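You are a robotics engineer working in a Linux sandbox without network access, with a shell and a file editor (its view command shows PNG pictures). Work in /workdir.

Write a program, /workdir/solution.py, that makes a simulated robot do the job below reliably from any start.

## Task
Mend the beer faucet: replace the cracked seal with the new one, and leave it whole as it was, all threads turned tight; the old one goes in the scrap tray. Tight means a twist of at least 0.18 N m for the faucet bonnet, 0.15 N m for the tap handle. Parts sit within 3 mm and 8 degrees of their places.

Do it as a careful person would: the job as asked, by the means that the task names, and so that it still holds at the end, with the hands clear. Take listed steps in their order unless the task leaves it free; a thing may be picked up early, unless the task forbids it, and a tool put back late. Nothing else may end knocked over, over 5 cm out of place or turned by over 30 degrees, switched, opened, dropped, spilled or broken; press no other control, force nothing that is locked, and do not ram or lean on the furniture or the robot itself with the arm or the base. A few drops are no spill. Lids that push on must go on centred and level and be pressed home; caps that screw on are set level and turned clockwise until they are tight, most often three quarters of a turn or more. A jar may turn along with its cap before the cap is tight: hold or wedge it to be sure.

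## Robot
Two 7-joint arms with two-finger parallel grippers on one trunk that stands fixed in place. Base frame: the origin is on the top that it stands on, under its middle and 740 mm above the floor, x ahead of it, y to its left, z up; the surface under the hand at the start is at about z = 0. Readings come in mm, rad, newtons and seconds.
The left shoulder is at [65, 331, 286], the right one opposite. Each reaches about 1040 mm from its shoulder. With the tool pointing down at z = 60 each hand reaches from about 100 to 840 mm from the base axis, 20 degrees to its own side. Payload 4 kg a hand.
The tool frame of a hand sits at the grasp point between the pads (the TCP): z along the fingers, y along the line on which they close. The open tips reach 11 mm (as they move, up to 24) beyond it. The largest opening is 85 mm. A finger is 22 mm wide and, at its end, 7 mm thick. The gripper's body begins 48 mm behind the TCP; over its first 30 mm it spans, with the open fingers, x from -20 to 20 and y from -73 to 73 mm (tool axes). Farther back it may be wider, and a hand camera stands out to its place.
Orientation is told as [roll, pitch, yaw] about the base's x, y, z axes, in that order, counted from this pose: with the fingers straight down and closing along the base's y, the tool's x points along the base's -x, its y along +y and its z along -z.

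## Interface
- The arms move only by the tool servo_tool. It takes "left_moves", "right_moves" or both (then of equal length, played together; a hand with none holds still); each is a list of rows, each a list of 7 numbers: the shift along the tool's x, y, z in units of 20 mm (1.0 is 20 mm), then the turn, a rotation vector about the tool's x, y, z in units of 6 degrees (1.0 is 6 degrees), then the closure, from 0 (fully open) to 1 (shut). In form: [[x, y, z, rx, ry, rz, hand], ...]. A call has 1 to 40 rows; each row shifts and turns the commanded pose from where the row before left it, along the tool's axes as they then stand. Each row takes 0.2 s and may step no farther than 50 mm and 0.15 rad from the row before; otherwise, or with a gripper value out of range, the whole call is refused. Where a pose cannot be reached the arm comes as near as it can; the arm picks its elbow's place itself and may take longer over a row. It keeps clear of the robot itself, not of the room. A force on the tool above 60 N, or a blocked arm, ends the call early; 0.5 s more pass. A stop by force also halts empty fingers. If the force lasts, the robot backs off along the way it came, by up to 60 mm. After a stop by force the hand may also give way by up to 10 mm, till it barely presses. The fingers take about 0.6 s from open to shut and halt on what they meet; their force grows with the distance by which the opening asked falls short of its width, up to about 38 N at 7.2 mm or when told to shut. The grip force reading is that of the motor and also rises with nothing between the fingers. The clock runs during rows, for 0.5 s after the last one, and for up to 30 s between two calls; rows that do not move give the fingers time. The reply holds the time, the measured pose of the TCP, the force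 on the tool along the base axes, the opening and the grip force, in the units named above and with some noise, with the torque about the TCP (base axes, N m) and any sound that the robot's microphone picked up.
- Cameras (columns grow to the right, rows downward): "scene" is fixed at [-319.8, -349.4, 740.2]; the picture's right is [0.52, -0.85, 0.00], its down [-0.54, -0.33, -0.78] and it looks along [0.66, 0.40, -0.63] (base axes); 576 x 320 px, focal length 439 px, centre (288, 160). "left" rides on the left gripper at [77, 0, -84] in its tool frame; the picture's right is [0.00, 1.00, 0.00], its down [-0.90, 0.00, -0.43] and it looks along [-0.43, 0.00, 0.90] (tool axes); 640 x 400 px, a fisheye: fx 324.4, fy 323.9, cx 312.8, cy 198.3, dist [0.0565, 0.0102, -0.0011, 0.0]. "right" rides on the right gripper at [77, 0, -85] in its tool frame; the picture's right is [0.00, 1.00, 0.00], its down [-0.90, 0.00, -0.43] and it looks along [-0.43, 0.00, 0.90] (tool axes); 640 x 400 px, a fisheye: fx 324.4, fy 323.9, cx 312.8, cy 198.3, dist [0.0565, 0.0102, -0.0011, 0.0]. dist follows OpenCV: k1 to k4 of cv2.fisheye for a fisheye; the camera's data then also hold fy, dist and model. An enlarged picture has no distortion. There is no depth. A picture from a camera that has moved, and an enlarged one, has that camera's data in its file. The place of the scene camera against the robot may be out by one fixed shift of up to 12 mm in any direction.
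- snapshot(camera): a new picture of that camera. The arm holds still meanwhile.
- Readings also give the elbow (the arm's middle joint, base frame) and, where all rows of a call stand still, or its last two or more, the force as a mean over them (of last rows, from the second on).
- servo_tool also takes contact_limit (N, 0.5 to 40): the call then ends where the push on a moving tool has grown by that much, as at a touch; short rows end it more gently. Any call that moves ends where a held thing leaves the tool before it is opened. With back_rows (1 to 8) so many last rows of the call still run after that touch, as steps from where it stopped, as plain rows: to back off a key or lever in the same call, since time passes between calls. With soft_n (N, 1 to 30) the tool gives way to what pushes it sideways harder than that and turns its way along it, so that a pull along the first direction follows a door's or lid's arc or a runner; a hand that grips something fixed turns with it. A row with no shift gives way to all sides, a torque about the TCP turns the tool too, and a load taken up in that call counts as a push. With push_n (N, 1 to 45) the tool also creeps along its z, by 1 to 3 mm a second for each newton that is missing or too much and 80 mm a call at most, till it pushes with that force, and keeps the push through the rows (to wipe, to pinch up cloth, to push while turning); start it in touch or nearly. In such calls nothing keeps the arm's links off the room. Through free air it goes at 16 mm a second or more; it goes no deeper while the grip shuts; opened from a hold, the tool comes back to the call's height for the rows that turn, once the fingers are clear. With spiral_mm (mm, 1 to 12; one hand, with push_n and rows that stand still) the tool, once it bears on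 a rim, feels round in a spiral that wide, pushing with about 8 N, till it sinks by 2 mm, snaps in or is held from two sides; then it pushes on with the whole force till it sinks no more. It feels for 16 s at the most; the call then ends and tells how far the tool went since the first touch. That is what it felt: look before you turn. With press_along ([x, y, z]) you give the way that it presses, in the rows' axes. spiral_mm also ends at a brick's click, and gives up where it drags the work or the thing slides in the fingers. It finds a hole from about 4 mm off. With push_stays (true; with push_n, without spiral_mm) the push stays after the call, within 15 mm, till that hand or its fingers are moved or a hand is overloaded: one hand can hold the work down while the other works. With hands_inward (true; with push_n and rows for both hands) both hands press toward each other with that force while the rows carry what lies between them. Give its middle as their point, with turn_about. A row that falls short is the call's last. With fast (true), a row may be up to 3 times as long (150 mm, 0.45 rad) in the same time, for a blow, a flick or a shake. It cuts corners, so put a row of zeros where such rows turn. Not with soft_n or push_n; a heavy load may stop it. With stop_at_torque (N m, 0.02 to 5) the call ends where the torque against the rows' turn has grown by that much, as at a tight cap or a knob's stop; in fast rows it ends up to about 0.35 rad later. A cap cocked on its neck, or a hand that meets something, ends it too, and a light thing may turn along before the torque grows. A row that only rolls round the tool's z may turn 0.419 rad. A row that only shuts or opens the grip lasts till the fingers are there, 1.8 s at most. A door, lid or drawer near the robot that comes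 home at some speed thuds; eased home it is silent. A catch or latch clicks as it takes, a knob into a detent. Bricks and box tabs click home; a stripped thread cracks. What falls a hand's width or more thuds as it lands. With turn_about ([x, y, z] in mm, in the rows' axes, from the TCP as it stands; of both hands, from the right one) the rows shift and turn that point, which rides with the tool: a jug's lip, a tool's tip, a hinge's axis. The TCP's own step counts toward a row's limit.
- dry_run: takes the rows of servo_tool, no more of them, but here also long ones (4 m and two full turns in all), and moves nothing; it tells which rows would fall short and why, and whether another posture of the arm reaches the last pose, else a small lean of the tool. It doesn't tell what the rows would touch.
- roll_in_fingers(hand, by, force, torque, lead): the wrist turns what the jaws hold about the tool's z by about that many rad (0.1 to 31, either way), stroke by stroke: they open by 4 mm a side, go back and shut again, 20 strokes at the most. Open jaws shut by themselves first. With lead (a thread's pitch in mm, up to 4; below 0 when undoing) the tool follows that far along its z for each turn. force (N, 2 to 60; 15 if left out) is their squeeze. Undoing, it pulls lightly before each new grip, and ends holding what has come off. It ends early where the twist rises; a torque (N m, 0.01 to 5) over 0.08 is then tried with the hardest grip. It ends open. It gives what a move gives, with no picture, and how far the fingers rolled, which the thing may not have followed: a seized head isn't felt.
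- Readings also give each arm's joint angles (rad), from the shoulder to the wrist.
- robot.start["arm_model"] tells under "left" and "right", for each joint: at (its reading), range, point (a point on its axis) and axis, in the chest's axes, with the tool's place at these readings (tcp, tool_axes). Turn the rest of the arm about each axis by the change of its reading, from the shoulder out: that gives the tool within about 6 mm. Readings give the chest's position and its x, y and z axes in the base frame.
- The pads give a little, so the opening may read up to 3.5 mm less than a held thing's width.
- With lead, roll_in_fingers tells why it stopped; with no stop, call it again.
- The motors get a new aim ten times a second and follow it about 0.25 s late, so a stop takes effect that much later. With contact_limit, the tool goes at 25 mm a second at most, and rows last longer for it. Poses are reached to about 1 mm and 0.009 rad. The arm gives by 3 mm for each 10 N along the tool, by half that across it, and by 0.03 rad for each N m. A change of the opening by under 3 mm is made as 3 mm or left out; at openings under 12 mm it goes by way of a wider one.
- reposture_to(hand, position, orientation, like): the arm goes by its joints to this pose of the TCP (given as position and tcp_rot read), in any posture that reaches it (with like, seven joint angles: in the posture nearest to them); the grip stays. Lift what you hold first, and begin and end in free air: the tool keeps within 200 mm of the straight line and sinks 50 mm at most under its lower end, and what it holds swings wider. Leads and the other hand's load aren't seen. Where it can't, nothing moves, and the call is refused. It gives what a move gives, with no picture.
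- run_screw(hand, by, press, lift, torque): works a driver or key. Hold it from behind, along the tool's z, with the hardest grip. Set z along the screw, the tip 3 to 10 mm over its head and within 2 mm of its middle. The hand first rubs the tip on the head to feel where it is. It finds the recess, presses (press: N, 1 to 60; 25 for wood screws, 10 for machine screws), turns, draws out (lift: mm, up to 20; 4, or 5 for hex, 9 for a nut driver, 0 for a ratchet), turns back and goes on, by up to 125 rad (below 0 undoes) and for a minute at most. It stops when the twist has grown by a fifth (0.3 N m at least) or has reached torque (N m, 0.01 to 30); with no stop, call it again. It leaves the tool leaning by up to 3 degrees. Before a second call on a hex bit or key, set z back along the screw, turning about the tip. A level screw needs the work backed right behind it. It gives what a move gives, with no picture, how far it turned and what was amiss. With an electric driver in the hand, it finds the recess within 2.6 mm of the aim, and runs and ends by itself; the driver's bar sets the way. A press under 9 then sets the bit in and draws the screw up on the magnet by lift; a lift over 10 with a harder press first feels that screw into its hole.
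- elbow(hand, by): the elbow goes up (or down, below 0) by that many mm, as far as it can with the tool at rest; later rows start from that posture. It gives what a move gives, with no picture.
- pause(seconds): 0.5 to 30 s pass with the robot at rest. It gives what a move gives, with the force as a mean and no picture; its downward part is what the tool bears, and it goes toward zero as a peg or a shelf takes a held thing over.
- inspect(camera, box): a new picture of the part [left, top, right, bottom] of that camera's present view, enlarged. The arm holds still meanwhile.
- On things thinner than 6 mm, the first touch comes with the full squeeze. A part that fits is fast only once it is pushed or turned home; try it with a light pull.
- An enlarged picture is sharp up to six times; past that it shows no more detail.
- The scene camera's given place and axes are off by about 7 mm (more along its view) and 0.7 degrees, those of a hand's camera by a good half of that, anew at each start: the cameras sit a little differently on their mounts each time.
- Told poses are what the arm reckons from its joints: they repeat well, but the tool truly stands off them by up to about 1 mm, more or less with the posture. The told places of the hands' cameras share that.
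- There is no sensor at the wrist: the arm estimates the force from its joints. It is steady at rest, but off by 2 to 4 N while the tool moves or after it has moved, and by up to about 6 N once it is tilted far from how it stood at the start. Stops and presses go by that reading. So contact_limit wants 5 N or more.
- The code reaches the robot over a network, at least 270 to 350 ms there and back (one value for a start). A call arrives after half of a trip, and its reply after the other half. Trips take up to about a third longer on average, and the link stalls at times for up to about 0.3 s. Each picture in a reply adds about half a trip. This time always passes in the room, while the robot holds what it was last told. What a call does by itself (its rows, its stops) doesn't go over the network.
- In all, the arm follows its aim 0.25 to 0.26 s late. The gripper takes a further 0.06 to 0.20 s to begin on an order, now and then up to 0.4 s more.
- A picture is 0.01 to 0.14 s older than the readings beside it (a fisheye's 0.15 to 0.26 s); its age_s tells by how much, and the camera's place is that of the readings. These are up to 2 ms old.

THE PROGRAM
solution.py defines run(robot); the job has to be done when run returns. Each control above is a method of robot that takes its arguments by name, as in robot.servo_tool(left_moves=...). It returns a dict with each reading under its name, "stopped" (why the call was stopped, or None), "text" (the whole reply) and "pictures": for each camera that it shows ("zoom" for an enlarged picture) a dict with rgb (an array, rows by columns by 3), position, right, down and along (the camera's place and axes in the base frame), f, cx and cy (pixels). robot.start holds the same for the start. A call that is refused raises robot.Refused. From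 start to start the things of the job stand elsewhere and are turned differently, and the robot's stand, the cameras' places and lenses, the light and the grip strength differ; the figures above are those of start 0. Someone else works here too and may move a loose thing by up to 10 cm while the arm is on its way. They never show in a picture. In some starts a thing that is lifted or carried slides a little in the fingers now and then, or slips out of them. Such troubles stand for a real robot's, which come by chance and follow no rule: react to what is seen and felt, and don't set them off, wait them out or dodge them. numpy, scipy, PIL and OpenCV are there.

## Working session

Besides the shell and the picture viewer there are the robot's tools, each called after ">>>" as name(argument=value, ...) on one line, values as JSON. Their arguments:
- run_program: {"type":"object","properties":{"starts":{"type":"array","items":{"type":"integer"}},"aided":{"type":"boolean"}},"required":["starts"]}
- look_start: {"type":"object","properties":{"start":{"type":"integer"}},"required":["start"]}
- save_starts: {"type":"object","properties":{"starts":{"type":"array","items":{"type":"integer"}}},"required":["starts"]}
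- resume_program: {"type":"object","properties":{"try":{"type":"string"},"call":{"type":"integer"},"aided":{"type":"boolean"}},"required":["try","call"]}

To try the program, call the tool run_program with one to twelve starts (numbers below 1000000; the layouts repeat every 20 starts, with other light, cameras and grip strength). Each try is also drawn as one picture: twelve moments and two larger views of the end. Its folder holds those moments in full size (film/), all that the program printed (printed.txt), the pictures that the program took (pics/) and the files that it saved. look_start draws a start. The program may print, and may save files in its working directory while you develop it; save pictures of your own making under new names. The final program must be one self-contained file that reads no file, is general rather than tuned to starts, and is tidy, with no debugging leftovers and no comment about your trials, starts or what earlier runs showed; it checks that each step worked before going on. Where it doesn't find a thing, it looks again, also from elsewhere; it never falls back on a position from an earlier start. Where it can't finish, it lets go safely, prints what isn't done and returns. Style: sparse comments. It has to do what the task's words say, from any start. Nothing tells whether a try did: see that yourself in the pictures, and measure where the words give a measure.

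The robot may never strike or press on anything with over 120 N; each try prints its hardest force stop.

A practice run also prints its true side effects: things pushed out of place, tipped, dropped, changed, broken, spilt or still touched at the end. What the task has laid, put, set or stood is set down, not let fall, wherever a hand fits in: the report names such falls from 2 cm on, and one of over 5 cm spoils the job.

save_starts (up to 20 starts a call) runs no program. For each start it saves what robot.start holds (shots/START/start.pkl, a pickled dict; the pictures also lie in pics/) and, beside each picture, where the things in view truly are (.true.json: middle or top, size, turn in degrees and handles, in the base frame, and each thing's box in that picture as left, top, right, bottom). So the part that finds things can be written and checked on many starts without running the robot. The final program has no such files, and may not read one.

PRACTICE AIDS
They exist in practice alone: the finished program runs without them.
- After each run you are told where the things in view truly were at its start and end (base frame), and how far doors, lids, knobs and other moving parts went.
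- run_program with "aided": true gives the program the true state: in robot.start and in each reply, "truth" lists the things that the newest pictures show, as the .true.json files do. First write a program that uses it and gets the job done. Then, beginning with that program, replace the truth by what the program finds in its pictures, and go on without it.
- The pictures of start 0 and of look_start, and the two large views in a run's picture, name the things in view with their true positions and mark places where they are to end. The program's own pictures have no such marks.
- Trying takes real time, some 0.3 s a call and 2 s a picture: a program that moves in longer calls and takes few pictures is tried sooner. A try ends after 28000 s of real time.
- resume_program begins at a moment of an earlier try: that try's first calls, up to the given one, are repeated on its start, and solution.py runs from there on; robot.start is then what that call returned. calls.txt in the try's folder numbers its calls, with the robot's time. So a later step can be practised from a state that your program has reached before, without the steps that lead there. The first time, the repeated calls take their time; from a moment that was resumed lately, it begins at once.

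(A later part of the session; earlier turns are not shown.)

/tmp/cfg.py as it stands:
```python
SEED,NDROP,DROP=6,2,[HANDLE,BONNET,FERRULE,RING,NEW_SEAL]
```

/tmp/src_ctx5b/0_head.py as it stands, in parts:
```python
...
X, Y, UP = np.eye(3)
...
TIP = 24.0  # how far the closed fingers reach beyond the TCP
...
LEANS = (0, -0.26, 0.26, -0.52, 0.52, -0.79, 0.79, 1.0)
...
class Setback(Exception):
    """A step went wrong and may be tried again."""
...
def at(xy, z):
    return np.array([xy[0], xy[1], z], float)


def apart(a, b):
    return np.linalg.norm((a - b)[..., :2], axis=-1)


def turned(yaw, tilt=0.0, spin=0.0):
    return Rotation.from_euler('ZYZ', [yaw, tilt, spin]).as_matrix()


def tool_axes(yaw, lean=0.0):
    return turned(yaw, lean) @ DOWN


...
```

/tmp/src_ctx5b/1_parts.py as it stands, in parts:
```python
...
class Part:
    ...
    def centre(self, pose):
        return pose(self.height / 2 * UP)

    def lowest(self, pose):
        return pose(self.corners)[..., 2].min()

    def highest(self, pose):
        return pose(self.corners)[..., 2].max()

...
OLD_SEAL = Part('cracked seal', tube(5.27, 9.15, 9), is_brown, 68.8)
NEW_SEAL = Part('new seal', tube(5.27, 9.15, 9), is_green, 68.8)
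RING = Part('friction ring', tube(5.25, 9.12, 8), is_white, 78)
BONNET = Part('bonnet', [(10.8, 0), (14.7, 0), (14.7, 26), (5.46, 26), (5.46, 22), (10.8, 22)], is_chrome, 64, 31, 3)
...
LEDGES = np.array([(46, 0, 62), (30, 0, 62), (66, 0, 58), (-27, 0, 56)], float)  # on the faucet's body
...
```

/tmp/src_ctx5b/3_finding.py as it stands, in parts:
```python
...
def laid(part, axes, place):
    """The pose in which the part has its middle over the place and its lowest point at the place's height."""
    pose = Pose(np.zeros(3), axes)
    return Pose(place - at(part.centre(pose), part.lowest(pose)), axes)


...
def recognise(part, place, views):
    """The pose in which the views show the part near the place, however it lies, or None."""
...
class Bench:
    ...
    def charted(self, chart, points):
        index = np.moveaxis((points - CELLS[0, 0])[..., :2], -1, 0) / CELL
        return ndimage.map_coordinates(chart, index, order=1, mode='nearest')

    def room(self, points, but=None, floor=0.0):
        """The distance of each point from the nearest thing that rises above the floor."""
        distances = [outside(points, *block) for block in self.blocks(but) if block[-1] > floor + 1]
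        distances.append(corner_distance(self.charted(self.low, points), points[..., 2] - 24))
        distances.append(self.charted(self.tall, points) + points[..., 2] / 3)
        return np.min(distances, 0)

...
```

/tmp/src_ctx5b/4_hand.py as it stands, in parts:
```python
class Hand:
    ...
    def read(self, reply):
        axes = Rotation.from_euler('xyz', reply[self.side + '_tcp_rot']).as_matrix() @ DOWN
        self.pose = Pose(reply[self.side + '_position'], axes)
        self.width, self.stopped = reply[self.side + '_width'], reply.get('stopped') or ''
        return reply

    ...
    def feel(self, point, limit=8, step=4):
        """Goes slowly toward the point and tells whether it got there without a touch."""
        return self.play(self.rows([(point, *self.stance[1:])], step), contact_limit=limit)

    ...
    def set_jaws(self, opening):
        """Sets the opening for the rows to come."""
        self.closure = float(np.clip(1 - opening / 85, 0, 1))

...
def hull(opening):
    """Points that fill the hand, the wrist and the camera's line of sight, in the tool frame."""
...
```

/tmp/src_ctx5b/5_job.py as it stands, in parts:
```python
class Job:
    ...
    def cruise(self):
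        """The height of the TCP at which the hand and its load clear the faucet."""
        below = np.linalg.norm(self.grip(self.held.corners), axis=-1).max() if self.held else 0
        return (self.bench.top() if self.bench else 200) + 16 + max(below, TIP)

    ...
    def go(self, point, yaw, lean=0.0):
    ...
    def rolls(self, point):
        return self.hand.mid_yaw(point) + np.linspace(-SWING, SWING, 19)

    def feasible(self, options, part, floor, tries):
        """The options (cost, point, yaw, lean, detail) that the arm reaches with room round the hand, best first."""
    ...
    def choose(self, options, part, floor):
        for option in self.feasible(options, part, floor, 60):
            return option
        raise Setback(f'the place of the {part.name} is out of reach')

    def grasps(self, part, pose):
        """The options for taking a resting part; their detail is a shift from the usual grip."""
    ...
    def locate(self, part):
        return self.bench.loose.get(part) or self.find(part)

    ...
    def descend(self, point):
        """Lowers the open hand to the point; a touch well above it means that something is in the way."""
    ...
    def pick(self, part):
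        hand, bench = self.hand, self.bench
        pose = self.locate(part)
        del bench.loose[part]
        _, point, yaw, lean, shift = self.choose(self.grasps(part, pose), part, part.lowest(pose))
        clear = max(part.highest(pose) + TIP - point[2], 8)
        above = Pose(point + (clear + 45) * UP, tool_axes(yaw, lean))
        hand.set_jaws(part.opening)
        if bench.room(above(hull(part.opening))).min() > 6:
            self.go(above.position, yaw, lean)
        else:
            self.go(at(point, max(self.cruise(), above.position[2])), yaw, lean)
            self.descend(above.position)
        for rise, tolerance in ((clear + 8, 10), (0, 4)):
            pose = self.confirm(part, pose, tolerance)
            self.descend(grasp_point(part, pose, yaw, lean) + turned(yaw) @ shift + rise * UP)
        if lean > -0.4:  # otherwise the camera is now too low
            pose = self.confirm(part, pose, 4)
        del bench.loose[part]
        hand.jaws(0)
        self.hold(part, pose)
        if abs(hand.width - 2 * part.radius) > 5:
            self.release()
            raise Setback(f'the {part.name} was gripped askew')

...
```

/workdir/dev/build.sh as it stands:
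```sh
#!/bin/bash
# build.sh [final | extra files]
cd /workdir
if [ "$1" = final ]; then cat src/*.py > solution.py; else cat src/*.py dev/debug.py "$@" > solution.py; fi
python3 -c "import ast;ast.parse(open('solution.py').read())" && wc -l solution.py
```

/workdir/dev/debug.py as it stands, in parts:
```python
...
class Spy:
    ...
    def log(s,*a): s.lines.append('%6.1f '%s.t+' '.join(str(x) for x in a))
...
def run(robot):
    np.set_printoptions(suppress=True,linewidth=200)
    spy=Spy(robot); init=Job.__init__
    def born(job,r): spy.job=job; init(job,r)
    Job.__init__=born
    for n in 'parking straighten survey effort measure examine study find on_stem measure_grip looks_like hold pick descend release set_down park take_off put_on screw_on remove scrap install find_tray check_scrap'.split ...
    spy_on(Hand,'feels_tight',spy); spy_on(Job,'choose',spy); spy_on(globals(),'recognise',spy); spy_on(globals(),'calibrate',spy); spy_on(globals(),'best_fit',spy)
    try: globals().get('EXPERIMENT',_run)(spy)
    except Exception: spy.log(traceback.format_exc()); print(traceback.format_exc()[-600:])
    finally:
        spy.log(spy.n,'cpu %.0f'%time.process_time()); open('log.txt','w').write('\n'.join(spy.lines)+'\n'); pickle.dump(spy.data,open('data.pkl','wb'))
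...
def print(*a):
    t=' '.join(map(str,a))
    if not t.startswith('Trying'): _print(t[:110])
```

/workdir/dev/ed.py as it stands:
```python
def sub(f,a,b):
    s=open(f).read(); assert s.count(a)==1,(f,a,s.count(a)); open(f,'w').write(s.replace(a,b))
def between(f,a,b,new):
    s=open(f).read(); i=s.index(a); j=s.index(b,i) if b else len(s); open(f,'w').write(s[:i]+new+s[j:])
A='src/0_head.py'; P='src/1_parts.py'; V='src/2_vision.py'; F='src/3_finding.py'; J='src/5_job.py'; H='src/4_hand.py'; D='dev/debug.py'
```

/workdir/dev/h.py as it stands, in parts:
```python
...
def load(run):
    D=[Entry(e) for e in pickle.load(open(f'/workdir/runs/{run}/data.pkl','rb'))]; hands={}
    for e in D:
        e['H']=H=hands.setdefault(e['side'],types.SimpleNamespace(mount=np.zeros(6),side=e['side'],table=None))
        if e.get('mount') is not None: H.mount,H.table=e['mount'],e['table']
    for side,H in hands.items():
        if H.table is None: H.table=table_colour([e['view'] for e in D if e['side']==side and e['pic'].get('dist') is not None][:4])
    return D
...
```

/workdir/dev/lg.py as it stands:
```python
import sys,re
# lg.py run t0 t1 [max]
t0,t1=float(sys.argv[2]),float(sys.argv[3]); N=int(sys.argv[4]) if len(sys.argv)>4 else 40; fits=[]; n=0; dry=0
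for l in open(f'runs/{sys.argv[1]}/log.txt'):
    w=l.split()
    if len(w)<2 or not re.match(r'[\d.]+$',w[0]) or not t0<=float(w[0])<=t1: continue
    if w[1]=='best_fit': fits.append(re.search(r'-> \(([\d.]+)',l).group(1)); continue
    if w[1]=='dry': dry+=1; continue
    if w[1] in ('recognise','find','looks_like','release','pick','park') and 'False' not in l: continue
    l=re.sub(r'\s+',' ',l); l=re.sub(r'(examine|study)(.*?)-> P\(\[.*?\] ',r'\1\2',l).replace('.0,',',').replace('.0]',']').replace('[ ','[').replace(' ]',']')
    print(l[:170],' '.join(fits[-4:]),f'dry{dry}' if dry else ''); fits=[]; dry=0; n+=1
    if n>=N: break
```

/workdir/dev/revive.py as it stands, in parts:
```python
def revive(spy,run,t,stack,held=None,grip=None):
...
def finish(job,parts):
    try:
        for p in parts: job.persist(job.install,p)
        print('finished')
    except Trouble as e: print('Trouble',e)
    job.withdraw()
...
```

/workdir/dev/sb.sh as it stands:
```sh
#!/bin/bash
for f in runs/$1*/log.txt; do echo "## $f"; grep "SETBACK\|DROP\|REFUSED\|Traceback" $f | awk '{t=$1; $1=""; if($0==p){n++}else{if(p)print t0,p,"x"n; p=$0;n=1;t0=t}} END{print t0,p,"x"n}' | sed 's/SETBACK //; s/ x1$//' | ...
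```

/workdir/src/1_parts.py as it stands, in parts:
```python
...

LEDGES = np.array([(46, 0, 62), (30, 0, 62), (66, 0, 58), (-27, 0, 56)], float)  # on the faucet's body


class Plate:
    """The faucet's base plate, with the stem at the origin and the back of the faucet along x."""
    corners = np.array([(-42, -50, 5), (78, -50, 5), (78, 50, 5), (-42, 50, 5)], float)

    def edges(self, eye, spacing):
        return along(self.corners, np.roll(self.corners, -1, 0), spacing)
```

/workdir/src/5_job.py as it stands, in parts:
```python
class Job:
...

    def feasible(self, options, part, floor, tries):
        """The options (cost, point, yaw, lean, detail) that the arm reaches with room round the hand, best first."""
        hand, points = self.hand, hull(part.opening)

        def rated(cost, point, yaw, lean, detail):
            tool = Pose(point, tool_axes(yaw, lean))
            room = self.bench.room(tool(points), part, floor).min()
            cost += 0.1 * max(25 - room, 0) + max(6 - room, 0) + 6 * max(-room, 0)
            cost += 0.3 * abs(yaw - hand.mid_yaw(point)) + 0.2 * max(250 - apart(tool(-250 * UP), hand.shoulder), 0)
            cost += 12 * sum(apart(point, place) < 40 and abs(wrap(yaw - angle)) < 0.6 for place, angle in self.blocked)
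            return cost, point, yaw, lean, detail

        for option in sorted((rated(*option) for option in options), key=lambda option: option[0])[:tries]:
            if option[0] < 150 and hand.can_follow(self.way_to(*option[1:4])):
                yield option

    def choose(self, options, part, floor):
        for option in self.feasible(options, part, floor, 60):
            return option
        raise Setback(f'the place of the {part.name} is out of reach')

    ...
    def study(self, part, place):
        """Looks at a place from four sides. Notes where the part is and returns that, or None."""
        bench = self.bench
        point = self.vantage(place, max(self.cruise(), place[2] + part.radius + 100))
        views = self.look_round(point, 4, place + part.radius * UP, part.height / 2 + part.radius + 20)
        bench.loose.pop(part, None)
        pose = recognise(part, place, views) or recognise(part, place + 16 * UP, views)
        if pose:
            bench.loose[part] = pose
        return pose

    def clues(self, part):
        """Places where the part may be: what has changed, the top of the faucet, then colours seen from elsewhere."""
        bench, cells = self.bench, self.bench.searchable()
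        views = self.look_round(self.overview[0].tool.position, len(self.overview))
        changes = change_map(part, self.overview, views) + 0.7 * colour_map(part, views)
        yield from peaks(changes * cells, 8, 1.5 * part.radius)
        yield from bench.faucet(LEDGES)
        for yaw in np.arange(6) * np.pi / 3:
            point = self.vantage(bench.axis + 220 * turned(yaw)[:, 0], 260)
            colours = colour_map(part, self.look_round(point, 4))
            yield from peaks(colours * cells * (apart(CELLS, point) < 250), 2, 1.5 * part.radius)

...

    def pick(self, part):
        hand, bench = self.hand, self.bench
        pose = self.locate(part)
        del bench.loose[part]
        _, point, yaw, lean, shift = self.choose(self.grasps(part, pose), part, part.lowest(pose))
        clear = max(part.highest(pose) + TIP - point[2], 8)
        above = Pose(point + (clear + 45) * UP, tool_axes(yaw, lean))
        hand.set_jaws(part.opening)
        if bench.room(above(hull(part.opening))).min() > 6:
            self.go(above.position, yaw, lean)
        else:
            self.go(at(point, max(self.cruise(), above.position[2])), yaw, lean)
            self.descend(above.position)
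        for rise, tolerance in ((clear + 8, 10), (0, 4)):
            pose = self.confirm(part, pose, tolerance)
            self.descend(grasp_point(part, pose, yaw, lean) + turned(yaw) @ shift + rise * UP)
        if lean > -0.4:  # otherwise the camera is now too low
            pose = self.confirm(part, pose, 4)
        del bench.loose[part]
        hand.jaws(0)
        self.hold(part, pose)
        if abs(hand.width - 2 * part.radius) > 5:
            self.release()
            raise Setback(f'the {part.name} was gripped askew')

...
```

>>> run_program(starts=[58,61,63,64,67,76], aided=true)

```text
start 58: the program ran to its end; ended at 1104 s after 609 calls; force stops 0; side effects: none; picture: runs/033_start58/film.png
truly, at the start (base frame, mm): new seal middle [337.0, 11.0, 5.0], turned 96.0 degrees; brass ferrule middle [223.0, 40.0, 96.0], turned -90.0 degrees; faucet bonnet middle [223.0, 40.0, 77.0], turned -90.0 degrees; tap handle middle [223.0, 40.0, 136.0], turned -90.0 degrees; scrap top [92.0, 125.0, 4.0], turned 72.0 degrees; faucet leaflet middle [488.0, 65.0, 133.0], turned -93.0 degrees; long brown tile middle [328.0, 355.0, 6.0], turned -90.0 degrees; short white tile middle [195.0, 325.0, 6.0], turned 0.0 degrees; peg block middle [270.0, -150.0, 12.0], turned -90.0 degrees; short black tile middle [270.0, 370.0, 6.0], turned -90.0 degrees
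truly, at the end (base frame, mm): new seal middle [223.0, 39.0, 73.0], turned 38.0 degrees; brass ferrule middle [222.0, 39.0, 96.0], turned 133.0 degrees; faucet bonnet middle [223.0, 40.0, 77.0], turned -115.0 degrees; tap handle middle [223.0, 40.0, 136.0], turned -110.0 degrees; cracked seal middle [94.0, 124.0, 9.0], turned 3.0 degrees; scrap top [92.0, 125.0, 4.0], turned 72.0 degrees; mosaic sample middle [449.0, 640.0, 77.0], turned -90.0 degrees; square black tile middle [305.0, 455.0, 6.0], turned -90.0 degrees
The faucet is mended.

start 61: the program ran to its end; ended at 2400 s after 1302 calls; force stops 0; side effects: none; picture: runs/033_start61/film.png
truly, at the start (base frame, mm): new seal middle [231.0, -106.0, 5.0], turned 13.0 degrees; brass ferrule middle [173.0, -10.0, 96.0], turned -90.0 degrees; faucet bonnet middle [173.0, -10.0, 77.0], turned -90.0 degrees; tap handle middle [173.0, -10.0, 136.0], turned -90.0 degrees; scrap top [116.0, 172.0, 4.0], turned -91.0 degrees; faucet leaflet middle [504.0, 54.0, 133.0], turned -86.0 degrees; long brown tile middle [278.0, 305.0, 6.0], turned -90.0 degrees; short black tile middle [220.0, 320.0, 6.0], turned -90.0 degrees; short white tile middle [145.0, 275.0, 6.0], turned 0.0 degrees; scrap tray middle [116.0, 172.0, 11.0], turned -91.0 degrees; square black tile middle [255.0, 405.0, 6.0], turned -90.0 degrees; small teal tile middle [140.0, 334.0, 6.0], turned -90.0 degrees
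truly, at the end (base frame, mm): new seal middle [172.0, -10.0, 74.0], turned 13.0 degrees; brass ferrule middle [308.0, -9.0, 6.0], turned 91.0 degrees; faucet bonnet middle [282.0, -43.0, 15.0], turned 170.0 degrees; tap handle middle [216.0, 102.0, 34.0], turned -69.0 degrees; cracked seal middle [120.0, 170.0, 9.0], turned -149.0 degrees; scrap top [116.0, 172.0, 4.0], turned -91.0 degrees; mosaic sample middle [399.0, 590.0, 77.0], turned -90.0 degrees
Stopped: the friction ring was not found. Not done: fit the friction ring; fit the bonnet; fit the ferrule; fi

start 63: the program ran to its end; ended at 1440 s after 631 calls; force stops 0; side effects: none; picture: runs/033_start63/film.png
truly, at the start (base frame, mm): new seal middle [71.0, -187.0, 5.0], turned -29.0 degrees; brass ferrule middle [223.0, -160.0, 96.0], turned -90.0 degrees; faucet bonnet middle [223.0, -160.0, 77.0], turned -90.0 degrees; tap handle middle [223.0, -160.0, 136.0], turned -90.0 degrees; scrap top [157.0, -5.0, 4.0], turned -94.0 degrees; faucet leaflet middle [555.0, -183.0, 133.0], turned -89.0 degrees; peg block middle [270.0, -350.0, 12.0], turned -90.0 degrees
truly, at the end (base frame, mm): new seal middle [71.0, -187.0, 5.0], turned -29.0 degrees; friction ring middle [222.0, -160.0, 82.0], turned -88.0 degrees; brass ferrule middle [172.0, -269.0, 6.0], turned 169.0 degrees; faucet bonnet middle [246.0, -164.0, 77.0], turned 102.0 degrees; tap handle middle [276.0, -52.0, 34.0], turned -62.0 degrees; cracked seal middle [222.0, -160.0, 74.0], turned -88.0 degrees; scrap top [157.0, -5.0, 4.0], turned -94.0 degrees; mosaic sample middle [449.0, 440.0, 77.0], turned -90.0 degrees; laying grid middle [235.0, 440.0, 8.0], turned -90.0 degrees
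Stopped: the bonnet was not found. Not done: take off the bonnet; take off the friction ring; put the cracked

start 64: the program ran to its end; ended at 2219 s after 1295 calls; force stops 0; side effects: none; picture: runs/033_start64/film.png
truly, at the start (base frame, mm): new seal middle [51.0, -183.0, 5.0], turned 143.0 degrees; brass ferrule middle [223.0, -160.0, 96.0], turned -90.0 degrees; faucet bonnet middle [223.0, -160.0, 77.0], turned -90.0 degrees; tap handle middle [223.0, -160.0, 136.0], turned -90.0 degrees; scrap top [130.0, -40.0, 4.0], turned -65.0 degrees; faucet leaflet middle [517.0, -121.0, 133.0], turned -94.0 degrees
truly, at the end (base frame, mm): new seal middle [222.0, -160.0, 74.0], turned -78.0 degrees; friction ring middle [225.0, -132.0, 14.0], turned 85.0 degrees; brass ferrule middle [252.0, -45.0, 6.0], turned 149.0 degrees; faucet bonnet middle [170.0, -269.0, 13.0], turned -18.0 degrees; tap handle middle [119.0, -220.0, 34.0], turned 19.0 degrees; cracked seal middle [132.0, -42.0, 9.0], turned 5.0 degrees; scrap top [130.0, -41.0, 4.0], turned -65.0 degrees; mosaic sample middle [449.0, 440.0, 77.0], turned -90.0 degrees
Stopped: too many tries failed. Not done: fit the friction ring; fit the bonnet; fit the ferrule; fit the hand

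start 67: the program ran to its end; ended at 807 s after 345 calls; force stops 0; side effects: none; picture: runs/033_start67/film.png
truly, at the start (base frame, mm): new seal middle [307.0, -84.0, 5.0], turned -76.0 degrees; brass ferrule middle [340.0, 77.0, 96.0], turned -180.0 degrees; faucet bonnet middle [340.0, 77.0, 77.0], turned -180.0 degrees; tap handle middle [340.0, 77.0, 136.0], turned -180.0 degrees; scrap top [428.0, 190.0, 4.0], turned -167.0 degrees; faucet leaflet middle [477.0, -242.0, 133.0], turned 175.0 degrees; long brown tile middle [655.0, -28.0, 6.0], turned -180.0 degrees; scrap tray middle [428.0, 190.0, 11.0], turned -167.0 degrees; short black tile middle [670.0, 30.0, 6.0], turned -180.0 degrees; short white tile middle [625.0, 105.0, 6.0], turned -90.0 degrees
truly, at the end (base frame, mm): new seal middle [340.0, 76.0, 73.0], turned 31.0 degrees; brass ferrule middle [339.0, 77.0, 96.0], turned 16.0 degrees; faucet bonnet middle [340.0, 77.0, 77.0], turned 164.0 degrees; tap handle middle [340.0, 77.0, 136.0], turned 155.0 degrees; cracked seal middle [428.0, 189.0, 9.0], turned -138.0 degrees; scrap top [428.0, 190.0, 4.0], turned -167.0 degrees; wiring chart middle [370.0, -506.0, 133.0], turned 0.0 degrees
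The faucet is mended.

start 76: the program ran to its end; ended at 806 s after 359 calls; force stops 0; side effects: none; picture: runs/033_start76/film.png
truly, at the start (base frame, mm): new seal middle [34.0, 83.0, 5.0], turned -132.0 degrees; brass ferrule middle [173.0, -10.0, 96.0], turned -90.0 degrees; faucet bonnet middle [173.0, -10.0, 77.0], turned -90.0 degrees; tap handle middle [173.0, -10.0, 136.0], turned -90.0 degrees; scrap top [275.0, 146.0, 4.0], turned -110.0 degrees; faucet leaflet middle [485.0, -2.0, 133.0], turned -87.0 degrees; peg block middle [220.0, -200.0, 12.0], turned -90.0 degrees; scrap tray middle [275.0, 146.0, 11.0], turned -110.0 degrees; long brown tile middle [278.0, 305.0, 6.0], turned -90.0 degrees; short black tile middle [220.0, 320.0, 6.0], turned -90.0 degrees; short white tile middle [145.0, 275.0, 6.0], turned 0.0 degrees; square black tile middle [255.0, 405.0, 6.0], turned -90.0 degrees; small teal tile middle [140.0, 334.0, 6.0], turned -90.0 degrees
truly, at the end (base frame, mm): new seal middle [173.0, -9.0, 73.0], turned -127.0 degrees; brass ferrule middle [174.0, -10.0, 96.0], turned -16.0 degrees; faucet bonnet middle [173.0, -10.0, 77.0], turned -118.0 degrees; tap handle middle [173.0, -10.0, 136.0], turned -61.0 degrees; cracked seal middle [274.0, 144.0, 9.0], turned -167.0 degrees; scrap top [275.0, 146.0, 4.0], turned -110.0 degrees; mosaic sample middle [399.0, 590.0, 77.0], turned -90.0 degrees
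The faucet is mended.
```

```bash
cd /workdir; for s in 58 61 63 64; do dev/sb.sh 033_start$s 8; done; python3 - <<'E'
import pickle
for s,n in ((61,'friction ring'),(63,'faucet bonnet'),(64,'friction ring')):
    D=pickle.load(open(f'runs/033_start{s}/data.pkl','rb')); last=None; out=[]
    for i,e in enumerate(D):
        t=e['truth'].get(n)
        if t and (t['centre'],t['tilt'])!=last: last=(t['centre'],t['tilt']); out.append((i,e['t'],*last))
    print(s,out[-3:],len(D))
E
```

```text
## runs/033_start58/log.txt
217.4  === DROP ferrule [237. 14. 158.]
219.0  set_down the ferrule left the fingers
233.0  on_stem the ferrule is not on the stem
421.2  === DROP friction ring [221. 56. 156.]
422.6  put_on the friction ring left the fingers
436.7  on_stem the friction ring is not on the stem
540.0  descend something is in the way of the fingers
599.0  put_on the friction ring had to be gripped anew
## runs/033_start61/log.txt
265.1  === DROP bonnet [286. -67. 165.]
266.6  set_down the bonnet left the fingers
333.4  === DROP friction ring [202. 14. 158.]
334.8  set_down the friction ring left the fingers
349.3  on_stem the friction ring is not on the stem
464.6  pick the friction ring is not as it was last seen
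604.1  descend something is in the way of the fingers x4
2390.0  find the friction ring was not found
## runs/033_start63/log.txt
210.4  take_off the ferrule left the fingers
264.4  === DROP bonnet [ 255. -160. 165.]
266.2  set_down the bonnet left the fingers
283.0  on_stem the bonnet is not on the stem
1431.1  find the bonnet was not found
## runs/033_start64/log.txt
386.7  === DROP friction ring [ 240. -160. 158.]
387.9  put_on the friction ring left the fingers
401.9  on_stem the friction ring is not on the stem
901.3  descend something is in the way of the fingers x7
1550.5  choose the place of the friction ring is out of reach x2
2211.2  descend something is in the way of the fingers
61 [(26, 237.0, [173.0, -10.0, 82.0], 0), (38, 337.1, [180.0, 13.0, 14.0], 90)] 496
63 [(0, 27.6, [223.0, -160.0, 77.0], 0), (17, 184.4, [223.0, -160.0, 81.0], 0), (28, 271.0, [246.0, -164.0, 77.0], 101)] 227
64 [(33, 281.0, [355.0, -160.0, 45.0], 0), (35, 290.4, [356.0, -161.0, 4.0], 0), (50, 390.1, [225.0, -132.0, 14.0], 90)] 473
```

```bash
cd /workdir; python3 - <<'E'
import glob,re,pickle,numpy as np
TN={'handle':'tap handle','ferrule':'brass ferrule','bonnet':'faucet bonnet','friction ring':'friction ring','cracked seal':'cracked seal','new seal':'new seal'}
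runs=0
for f in sorted(glob.glob('runs/0[123]*/log.txt')):
    L=open(f).read().split('\n'); runs+=1; D=None
    for i,l in enumerate(L):
        m=re.search(r'SETBACK (\w+) the (.*) left the fingers',l)
        if m and not any('=== DROP' in x for x in L[max(i-3,0):i]):
            t=float(l.split()[0]); D=D or pickle.load(open(f.replace('log.txt','data.pkl'),'rb'))
            ax=[e['truth']['faucet bonnet']['centre'] for e in D if 'faucet bonnet' in e['truth']]
            if not ax: continue
            after=[e['truth'].get(TN[m[2]]) for e in D if e['t']>t][:10]
            hold=[float(x.split()[0]) for x in L[:i] if ' hold ' in x][-1:]
            rel=[x for x in L[max(i-3,0):i] if 'release' in x]
            tcp=np.array(re.findall(r'-?[\d.]+',rel[-1].split('tcp')[1].split(']')[0]),float) if rel else np.zeros(3)
            a=after[-1] if after else None
            print(f[5:-8],m[1],m[2],'dt %.1f'%(t-hold[0]) if hold else '','tcp d%.0f z%.0f'%(np.hypot(*(tcp[:2]-ax[0][:2])),tcp[2]),a and 'land d%.0f z%.0f tilt%d'%(np.hypot(*(np.array(a['centre'][:2])-ax[0][:2])),a['centre'][2],a['tilt']))
print(runs)
E
```

```text
016_start16 set_down bonnet  tcp d173 z0 land d145 z13 tilt0
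018_start18 set_down handle dt 11.3 tcp d120 z98 land d81 z13 tilt89
018_start18 put_on new seal dt 4.1 tcp d50 z156 land d123 z5 tilt0
019_start17 set_down friction ring dt 7.7 tcp d102 z157 land d172 z4 tilt0
019_start19 set_down friction ring dt 8.2 tcp d91 z157 land d67 z4 tilt0
020_start8 put_on bonnet dt 3.3 tcp d124 z164 land d176 z15 tilt90
022_start15 set_down friction ring dt 13.5 tcp d121 z41 land d121 z4 tilt0
022_start7 set_down friction ring dt 7.5 tcp d120 z157 land d127 z4 tilt0
026_start48 set_down cracked seal dt 8.2 tcp d155 z157 land d119 z5 tilt0
026_start48 put_on bonnet dt 3.0 tcp d136 z157 land d171 z15 tilt90
026_start49 set_down bonnet dt 9.3 tcp d76 z165 land d101 z13 tilt180
033_start63 take_off ferrule dt 3.6 tcp d0 z158 land d120 z6 tilt0
84
```

```bash
cd /workdir; python3 - <<'E'
exec(open('dev/ed.py').read())
sub(J,"    def feasible(self, options, part, floor, tries):","    def feasible(self, options, part, floor, tries, shut=False):")
sub(J,"hand, points = self.hand, hull(part.opening)","hand, points = self.hand, hull(0 if shut else part.opening)")
sub(J,'''    def choose(self, options, part, floor):
        for option in self.feasible(options, part, floor, 60):''','''    def choose(self, options, part, floor, shut=False):
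        for option in self.feasible(options, part, floor, 60, shut):''')
sub(J,'''    def pick(self, part):
        hand, bench = self.hand, self.bench
        pose = self.locate(part)
        del bench.loose[part]
        _, point, yaw, lean, shift = self.choose(self.grasps(part, pose), part, part.lowest(pose))
''','''    def rake(self, part, pose):
        """Draws a hemmed-in part toward the open, under the shut fingertips."""
        hand, floor, top = self.hand, part.lowest(pose), at(part.centre(pose), part.highest(pose))
        out = max((turned(yaw)[:, 0] for yaw in np.arange(12) * np.pi / 6),
                  key=lambda way: self.bench.room(top + np.outer([10, 20, 40], way), part, floor).sum())
        self.blocked = [(place, yaw) for place, yaw in self.blocked if apart(place, top) > 25]
        options = [(8 * abs(lean), top + 2 * out - TIP * tool_axes(yaw, lean)[:, 2], yaw, lean, None)
                   for yaw in self.rolls(top) for lean in LEANS[:5]]
        _, point, yaw, lean, _ = self.choose(options, part, floor, shut=True)
        hand.set_jaws(0)
        self.go(at(point, max(self.cruise(), point[2] + 30)), yaw, lean)
        self.descend(point + 8 * UP)
        hand.feel(point - 3 * UP, 6, 2)
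        hand.feel(hand.aim.position - UP + 30 * out, 15, 2)

    def pick(self, part):
        hand, bench = self.hand, self.bench
        pose = self.locate(part)
        del bench.loose[part]
        grasp = next(self.feasible(self.grasps(part, pose), part, part.lowest(pose), 60), None)
        if not grasp or sum(apart(place, part.centre(pose)) < 25 for place, _ in self.blocked) > 1:
            self.rake(part, pose)
            raise Setback(f'the {part.name} could not be gripped where it lay')
        _, point, yaw, lean, shift = grasp
''')
sub(D,"'parking straighten","'rake parking straighten")
E
awk 'length>120{print FILENAME": "FNR": "length}' src/*.py
for s in 61 64; do T=$(grep "=== DROP friction" runs/033_start$s/log.txt | tail -1 | awk '{print $1}'); awk -v t=$T '$2>=t-0.1 && $2<=t+3' runs/033_start$s/calls.txt | paste -sd' '; done; python3 dev/lg.py 033_start61 349 610 12 | cut -c1-150; python3 dev/lg.py 033_start63 283 700 12 | cut -c1-120
```

```text
143 333.4 s servo_tool 144 334.8 s servo_tool
184 386.7 s servo_tool 185 387.9 s servo_tool
 349.3 SETBACK on_stem the friction ring is not on the stem  0.91 
 381.7 study friction ring z[1. -0.05 0.04]) c[286.9 -49.3 22.9] at [294. -58. 0.] true [180, 13, 14] t90 #50  0.31 0.57 0.37 0.67 
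 381.7 remove friction ring -> #50   
 394.6 on_stem cracked seal -> 68.80 true [172, -10, 74] t0 #51  0.91 
 401.3 descend -> tcp [172.5 -10.6 94.] #51   
 404.6 hold cracked seal -> grip P([-0.5 -0. 25.5] z[0. 0. -1.]) w16.8 at [171.7 -11.7 81.2] true [173, -10, 82] t0 #51   
 407.7 take_off cracked seal -> grip P([-0.5 -0. 25.5] z[0. 0. -1.]) w16.8 at [171.6 -11.8 136.2] #51   
 407.7 choose cracked seal -> (0.88, [119. 168.6 29.5], -2.99, 0, [118.5 168.5 4.]) #51   
 415.9 measure_grip cracked seal -> grip P([-0.6 0.1 25.5] z[0.02 -0. -1.]) w16.8 at [118.1 168.4 48.9] true [120, 169, 50] t0 #54  0.93 
 426.2 examine cracked seal z[0.01 0.01 1.]) c[119.1 168. 8.6] true [120, 170, 9] t0 #55  0.97 
 426.2 set_down -> True #55   
 426.2 scrap cracked seal -> #55   
 283.0 SETBACK on_stem the bonnet is not on the stem  0.30 
 315.0 study bonnet -> at [288. -37. 0.] true [246, -164, 77] t101 #40  0.32 0.36 0.33 0.28 
 344.4 study bonnet -> at [240. -160. 0.] true [246, -164, 77] t101 #44  0.36 0.44 0.49 0.37 
 371.9 study bonnet -> at [165. -256. 0.] true [246, -164, 77] t101 #48  0.23 0.25 0.25 0.19 
 399.1 study bonnet -> at [261. -61. 0.] true [246, -164, 77] t101 #52  0.33 0.29 0.33 0.31 
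 427.3 study bonnet -> at [207. -160. 0.] true [246, -164, 77] t101 #56  0.30 0.37 0.42 0.29 
 455.3 study bonnet -> at [123. 47. 0.] true [246, -164, 77] t101 #60  0.21 0.36 0.35 0.20 
 481.4 study bonnet -> at [270. 152. 0.] true [246, -164, 77] t101 #64  0.23 0.41 0.38 0.17 
 509.8 study bonnet -> at [279. -193. 0.] true [246, -164, 77] t101 #68  0.27 0.42 0.40 0.27 
 536.9 study bonnet -> at [269.2 -160.4 62.] true [246, -164, 77] t101 #72  0.37 0.49 0.49 0.38 
 560.8 study bonnet -> at [253.2 -160.2 62.] true [246, -164, 77] t101 #76  0.39 0.56 0.57 0.40 
 586.2 study bonnet -> at [289.2 -160.7 58.] true [246, -164, 77] t101 #80  0.28 0.44 0.41 0.27 
```

```bash
cd /workdir; python3 - <<'E'
exec(open('dev/ed.py').read())
sub(J,'''        pose = recognise(part, place, views) or recognise(part, place + 16 * UP, views)
''','''        pose = recognise(part, place, views)
        if not pose and bench.charted(bench.low, place[None])[0] < 0:  # it may lie on top of something
            pose = recognise(part, place + 16 * UP, views)
''')
E
python3 dev/lg.py 033_start61 440 2400 200 | grep "study" | awk '{print}' | grep -E "at \[1(6|7|8|9)[0-9]\. +-?[0-3]?[0-9]\. |c\[" | cut -c1-150 | head -8; echo; python3 dev/lg.py 033_start64 402 1000 40 | grep -v "> *#\|at \[[0-9]*\. -[0-9]*\. 0.\] true.* 0\.[1-4][0-9] *$" | cut -c1-150 | head -12
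```

```text
 593.2 study friction ring z[0.84 0.54 -0.]) c[179.6 12.1 14.5] at [180. 17. 0.] true [180, 13, 14] t90 #91  0.33 0.84 0.32 0.85 
1171.7 study friction ring z[0.84 0.54 -0.]) c[179.2 12.3 15.2] at [180. 17. 0.] true [180, 13, 14] t90 #223  0.29 0.87 0.30 0.87 
1338.7 study friction ring z[0.84 0.55 -0.01]) c[179.1 12.2 14.4] at [180. 17. 0.] true [180, 13, 14] t90 #257  0.29 0.87 0.28 0.87 
1481.4 study friction ring z[0.85 0.52 -0.02]) c[179.2 12.1 14.3] at [180. 17. 0.] true [180, 13, 14] t90 #287  0.28 0.79 0.28 0.82 

 432.3 study friction ring -> at [54. -184. 0.] true [225, -132, 14] t90 #62  0.00 0.00 0.00 0.00 
 466.6 study friction ring -> at [141. 26. 0.] true [225, -132, 14] t90 #70  0.21 0.49 0.26 0.52 
 484.1 study friction ring -> at [111. -94. 0.] true [225, -132, 14] t90 #74  0.28 0.57 0.29 0.58 
 502.2 study friction ring -> at [219. 125. 0.] true [225, -132, 14] t90 #78  0.17 0.33 0.18 0.36 
 573.0 study friction ring -> at [269.6 -159.5 62.] true [225, -132, 14] t90 #94  0.29 0.57 0.29 0.55 
 589.3 study friction ring -> at [253.6 -159.5 62.] true [225, -132, 14] t90 #98  0.35 0.54 0.38 0.61 
 605.8 study friction ring -> at [289.6 -159.5 58.] true [225, -132, 14] t90 #102  0.26 0.38 0.34 0.37 
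 622.4 study friction ring -> at [196.6 -159.5 56.] true [225, -132, 14] t90 #106  0.24 0.35 0.30 0.46 
 698.0 study friction ring -> at [447. 86. 0.] true [225, -132, 14] t90 #126  0.20 0.45 0.18 0.50 
 728.4 study friction ring -> at [180. 125. 0.] true [225, -132, 14] t90 #134  0.16 0.33 0.17 0.35 
 795.5 study friction ring -> at [417. -313. 0.] true [225, -132, 14] t90 #150  0.29 0.56 0.30 0.56 dry3
 849.0 study friction ring -> at [54. -184. 0.] true [225, -132, 14] t90 #164  0.00 0.00 0.00 0.00 dry6
```

```bash
cd /workdir; python3 - <<'E'
exec(open('dev/ed.py').read())
between(P,"LEDGES = ","class Plate:",'''# Places on and beside the faucet's body, where a fallen part hardly stands out.
NOOKS = np.array([(46, 0, 62), (30, 0, 62), (66, 0, 58), (-27, 0, 56),
                  *((x, y, 2) for x in (0, 19, -19) for y in (-26, 26))], float)


''')
sub(J,"bench.faucet(LEDGES)","bench.faucet(NOOKS)")
sub(J,"what has changed, the top of the faucet, then colours","what has changed, the faucet's nooks, then colours")
E
cat > /tmp/e.py <<'E'
def EXPERIMENT(spy):
    if spy.start['time_s']<350:
        job=revive(spy,'033_start61',334.9,[OLD_SEAL]); job.bench.loose.pop(RING,None)
        job.bench.loose[BONNET]=laid(BONNET,turned(0,np.pi/2),np.array([282,-43,0.]))
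    else:
        job=revive(spy,'033_start64',388,[NEW_SEAL]); job.bench.loose.pop(RING,None)
    finish(job,[RING])
E
dev/build.sh dev/revive.py /tmp/e.py
```

```text
1523 solution.py
```

>>> resume_program(try="033_start61", call=144, aided=true)

```text
start 61: the program ran to its end; ended at 1707 s after 792 calls; force stops 0; side effects: none; picture: runs/034_start61/film.png
truly, at the start (base frame, mm): new seal middle [231.0, -106.0, 5.0], turned 13.0 degrees; brass ferrule middle [173.0, -10.0, 96.0], turned -90.0 degrees; faucet bonnet middle [173.0, -10.0, 77.0], turned -90.0 degrees; tap handle middle [173.0, -10.0, 136.0], turned -90.0 degrees; scrap top [116.0, 172.0, 4.0], turned -91.0 degrees; faucet leaflet middle [504.0, 54.0, 133.0], turned -86.0 degrees; long brown tile middle [278.0, 305.0, 6.0], turned -90.0 degrees; short black tile middle [220.0, 320.0, 6.0], turned -90.0 degrees; short white tile middle [145.0, 275.0, 6.0], turned 0.0 degrees; scrap tray middle [116.0, 172.0, 11.0], turned -91.0 degrees; square black tile middle [255.0, 405.0, 6.0], turned -90.0 degrees; small teal tile middle [140.0, 334.0, 6.0], turned -90.0 degrees
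truly, at the end (base frame, mm): new seal middle [231.0, -106.0, 5.0], turned 13.0 degrees; friction ring middle [180.0, 12.0, 14.0], turned -56.0 degrees; brass ferrule middle [308.0, -9.0, 6.0], turned 91.0 degrees; faucet bonnet middle [282.0, -43.0, 15.0], turned 170.0 degrees; tap handle middle [216.0, 102.0, 34.0], turned -69.0 degrees; cracked seal middle [172.0, -10.0, 74.0], turned -99.0 degrees; scrap top [116.0, 172.0, 4.0], turned -91.0 degrees; mosaic sample middle [399.0, 590.0, 77.0], turned -90.0 degrees
Trouble too many tries failed
```

>>> resume_program(try="033_start64", call=185, aided=true)

```text
start 64: the program ran to its end; ended at 2419 s after 1303 calls; force stops 0; side effects: none; picture: runs/035_start64/film.png
truly, at the start (base frame, mm): new seal middle [51.0, -183.0, 5.0], turned 143.0 degrees; brass ferrule middle [223.0, -160.0, 96.0], turned -90.0 degrees; faucet bonnet middle [223.0, -160.0, 77.0], turned -90.0 degrees; tap handle middle [223.0, -160.0, 136.0], turned -90.0 degrees; scrap top [130.0, -40.0, 4.0], turned -65.0 degrees; faucet leaflet middle [517.0, -121.0, 133.0], turned -94.0 degrees
truly, at the end (base frame, mm): new seal middle [223.0, -160.0, 74.0], turned -96.0 degrees; friction ring middle [227.0, -121.0, 14.0], turned -105.0 degrees; brass ferrule middle [252.0, -45.0, 6.0], turned 149.0 degrees; faucet bonnet middle [170.0, -269.0, 13.0], turned -18.0 degrees; tap handle middle [119.0, -220.0, 34.0], turned 19.0 degrees; cracked seal middle [132.0, -42.0, 9.0], turned 5.0 degrees; scrap top [130.0, -41.0, 4.0], turned -65.0 degrees; mosaic sample middle [449.0, 440.0, 77.0], turned -90.0 degrees; laying grid middle [235.0, 440.0, 8.0], turned -90.0 degrees
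Trouble too many tries failed
```

```bash
cd /workdir; for r in 034_start61 035_start64; do echo "## $r"; grep -E "choose|SETBACK|rake|descend|hold|  !|study.*c\[" runs/$r/log.txt | sed -E 's/\s+/ /g; s/-> P\(\[[^]]*\] //; s/friction ring/R/; s/; the commanded.*//; s/\.0,/,/g; s/ at \[.*\] true/ true/' | cut -c1-135 | head -17; done
```

```text
## 034_start61
 423.3 study R z[0.84 0.55 0. ]) c[179.4 12.1 13.8] true [180, 13, 14.0] t90 #21
 436.4 SETBACK descend something is in the way of the fingers
 569.3 study R z[ 0.84 0.55 -0. ]) c[179.1 12.2 15.1] true [180, 13, 14.0] t90 #55
 585.1 descend -> tcp [187.3 17.5 93.2] #55
 588.9 SETBACK descend something is in the way of the fingers
 588.9 choose R -> (10.53, [183.1 21.1 47.5], -1.91, -0.26, None) #56
 599.9 descend -> tcp [183. 20.7 54.9] #56
 606.4 rake R -> #56
 606.4 SETBACK pick the R could not be gripped where it lay
 759.1 study R z[0.84 0.54 0. ]) c[179.3 12.2 14.6] true [180, 13, 14.0] t90 #94
 774.0 SETBACK descend something is in the way of the fingers
 894.6 study R z[ 0.84 0.54 -0. ]) c[179.7 12.2 14.9] true [180, 13, 14.0] t90 #124
 908.0 descend -> tcp [187.7 17.1 93.7] #124
 911.5 SETBACK descend something is in the way of the fingers
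 911.5 choose R -> (10.81, [180.7 21. 47.2], -1.65, -0.26, None) #125
 925.0 descend -> tcp [180.6 20.4 55.2] #125
 931.1 rake R -> #125
## 035_start64
 620.4 study R z[ 0.99 -0.1 -0.01]) c[ 225.4 -131.7 14.3] true [225, -132, 14.0] t90 #61
 635.3 SETBACK descend something is in the way of the fingers
 861.0 study R z[-0.99 0.12 -0.01]) c[ 225.7 -131.5 15.7] true [225, -132, 14.0] t90 #123
 872.7 SETBACK descend something is in the way of the fingers
1098.4 study R z[ 1. -0.1 0. ]) c[ 225.6 -131.7 13.5] true [225, -132, 14.0] t90 #185
1098.4 choose R -> (6.50, [ 227.7 -118. 43.5], -4.89, 0.52, None) #185
1116.2 descend -> tcp [ 227.8 -116.9 51.1] #185
1122.2 rake R -> #185
1122.2 SETBACK pick the R could not be gripped where it lay
1353.3 study R z[ 1. -0.1 0. ]) c[ 225.1 -132.1 14.2] true [224, -133, 14.0] t90 #247
1368.8 SETBACK descend something is in the way of the fingers
1595.4 study R z[ 0.99 -0.1 -0. ]) c[ 225. -132.2 14.1] true [224, -133, 14.0] t90 #309
1606.5 SETBACK descend something is in the way of the fingers
1833.7 study R z[ 1. -0.1 0. ]) c[ 225.2 -132. 13.8] true [224, -133, 14.0] t90 #371
1833.7 choose R -> (6.89, [ 227.3 -118.2 43.8], -4.89, 0.52, None) #371
1850.4 descend -> tcp [ 228. -117.6 51.6] #371
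1856.5 rake R -> #371
```

```bash
cd /workdir; python3 - <<'E'
exec(open('dev/ed.py').read())
sub(J,"    def feasible(self, options, part, floor, tries, shut=False):","    def feasible(self, options, part, floor, tries):")
sub(J,"hand, points = self.hand, hull(0 if shut else part.opening)","hand, points = self.hand, hull(part.opening)")
sub(J,'''    def choose(self, options, part, floor, shut=False):
        for option in self.feasible(options, part, floor, 60, shut):''','''    def choose(self, options, part, floor):
        for option in self.feasible(options, part, floor, 60):''')
between(J,"    def rake(self","        clear = max(part.highest",'''    def pick(self, part):
        hand, bench = self.hand, self.bench
        pose = self.locate(part)
        del bench.loose[part]
        _, point, yaw, lean, shift = self.choose(self.grasps(part, pose), part, part.lowest(pose))
''')
sub(D,"'rake parking straighten","'parking straighten")
E
diff /tmp/src_ctx5b/5_job.py src/5_job.py; awk 'length>120{print FILENAME": "FNR": "length}' src/*.py; dev/build.sh final; python3 -m pyflakes solution.py 2>&1 | head; grep -n "#" solution.py | cut -c1-140; cp solution.py /tmp/final_v2.py
```

```text
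190c190,192
<         pose = recognise(part, place, views) or recognise(part, place + 16 * UP, views)
---
>         pose = recognise(part, place, views)
>         if not pose and bench.charted(bench.low, place[None])[0] < 0:  # it may lie on top of something
>             pose = recognise(part, place + 16 * UP, views)
196c198
<         """Places where the part may be: what has changed, the top of the faucet, then colours seen from elsewhere."""
---
>         """Places where the part may be: what has changed, the faucet's nooks, then colours seen from elsewhere."""
201c203
<         yield from bench.faucet(LEDGES)
---
>         yield from bench.faucet(NOOKS)
1386 solution.py
python3.13: No module named pyflakes
12:TIP = 24.0  # how far the closed fingers reach beyond the TCP
13:SWING = 2.35  # how far the wrist rolls to either side of its middle
17:TWISTS = (0.25, 0.25, 0.22, 0.2, 0.2)  # N m, asked of a thread in successive checks
89:# Colours are the logarithms of red and blue over green, and of lightness, each relative to the table top.
223:# Places on and beside the faucet's body, where a fallen part hardly stands out.
786:    bodies = [  # sections as (z, least x, greatest x, greatest y)
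832:        self.held, self.grip = None, None  # the part in the fingers, and its pose in the tool frame
835:    # Getting about
871:                self.bench.stack.append(part)  # it may have fallen onto the stem
930:    # Looking
1017:        if not pose and bench.charted(bench.low, place[None])[0] < 0:  # it may lie on top of something
1081:        # One view tells depth only roughly, so a small slip along the fingers is not believed.
1094:    # Handling
1144:        if lean > -0.4:  # otherwise the camera is now too low
1298:    # The steps. Each takes up the work from whatever state a setback has left.
```

```bash
cd /workdir; python3 - <<'E'
import ast,re
s=open('solution.py').read(); t=ast.parse(s)
names=[n.name for n in ast.walk(t) if isinstance(n,(ast.FunctionDef,ast.ClassDef))]+[x.id for n in t.body if isinstance(n,ast.Assign) for x in ast.walk(n.targets[0]) if isinstance(x,ast.Name)]
print('used once only:',[n for n in names if len(re.findall(r'\b'+n+r'\b',s))<2])
print([l for l in s.split('\n') if re.search(r'truth|open\(|pickle|import ',l)])
E
```

```text
used once only: ['run', '__call__', '__mul__']
['from functools import cached_property', 'from itertools import islice', 'import cv2', 'import numpy as np', 'from scipy import ndimage', 'from scipy.spatial.transform import Rotation']
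```

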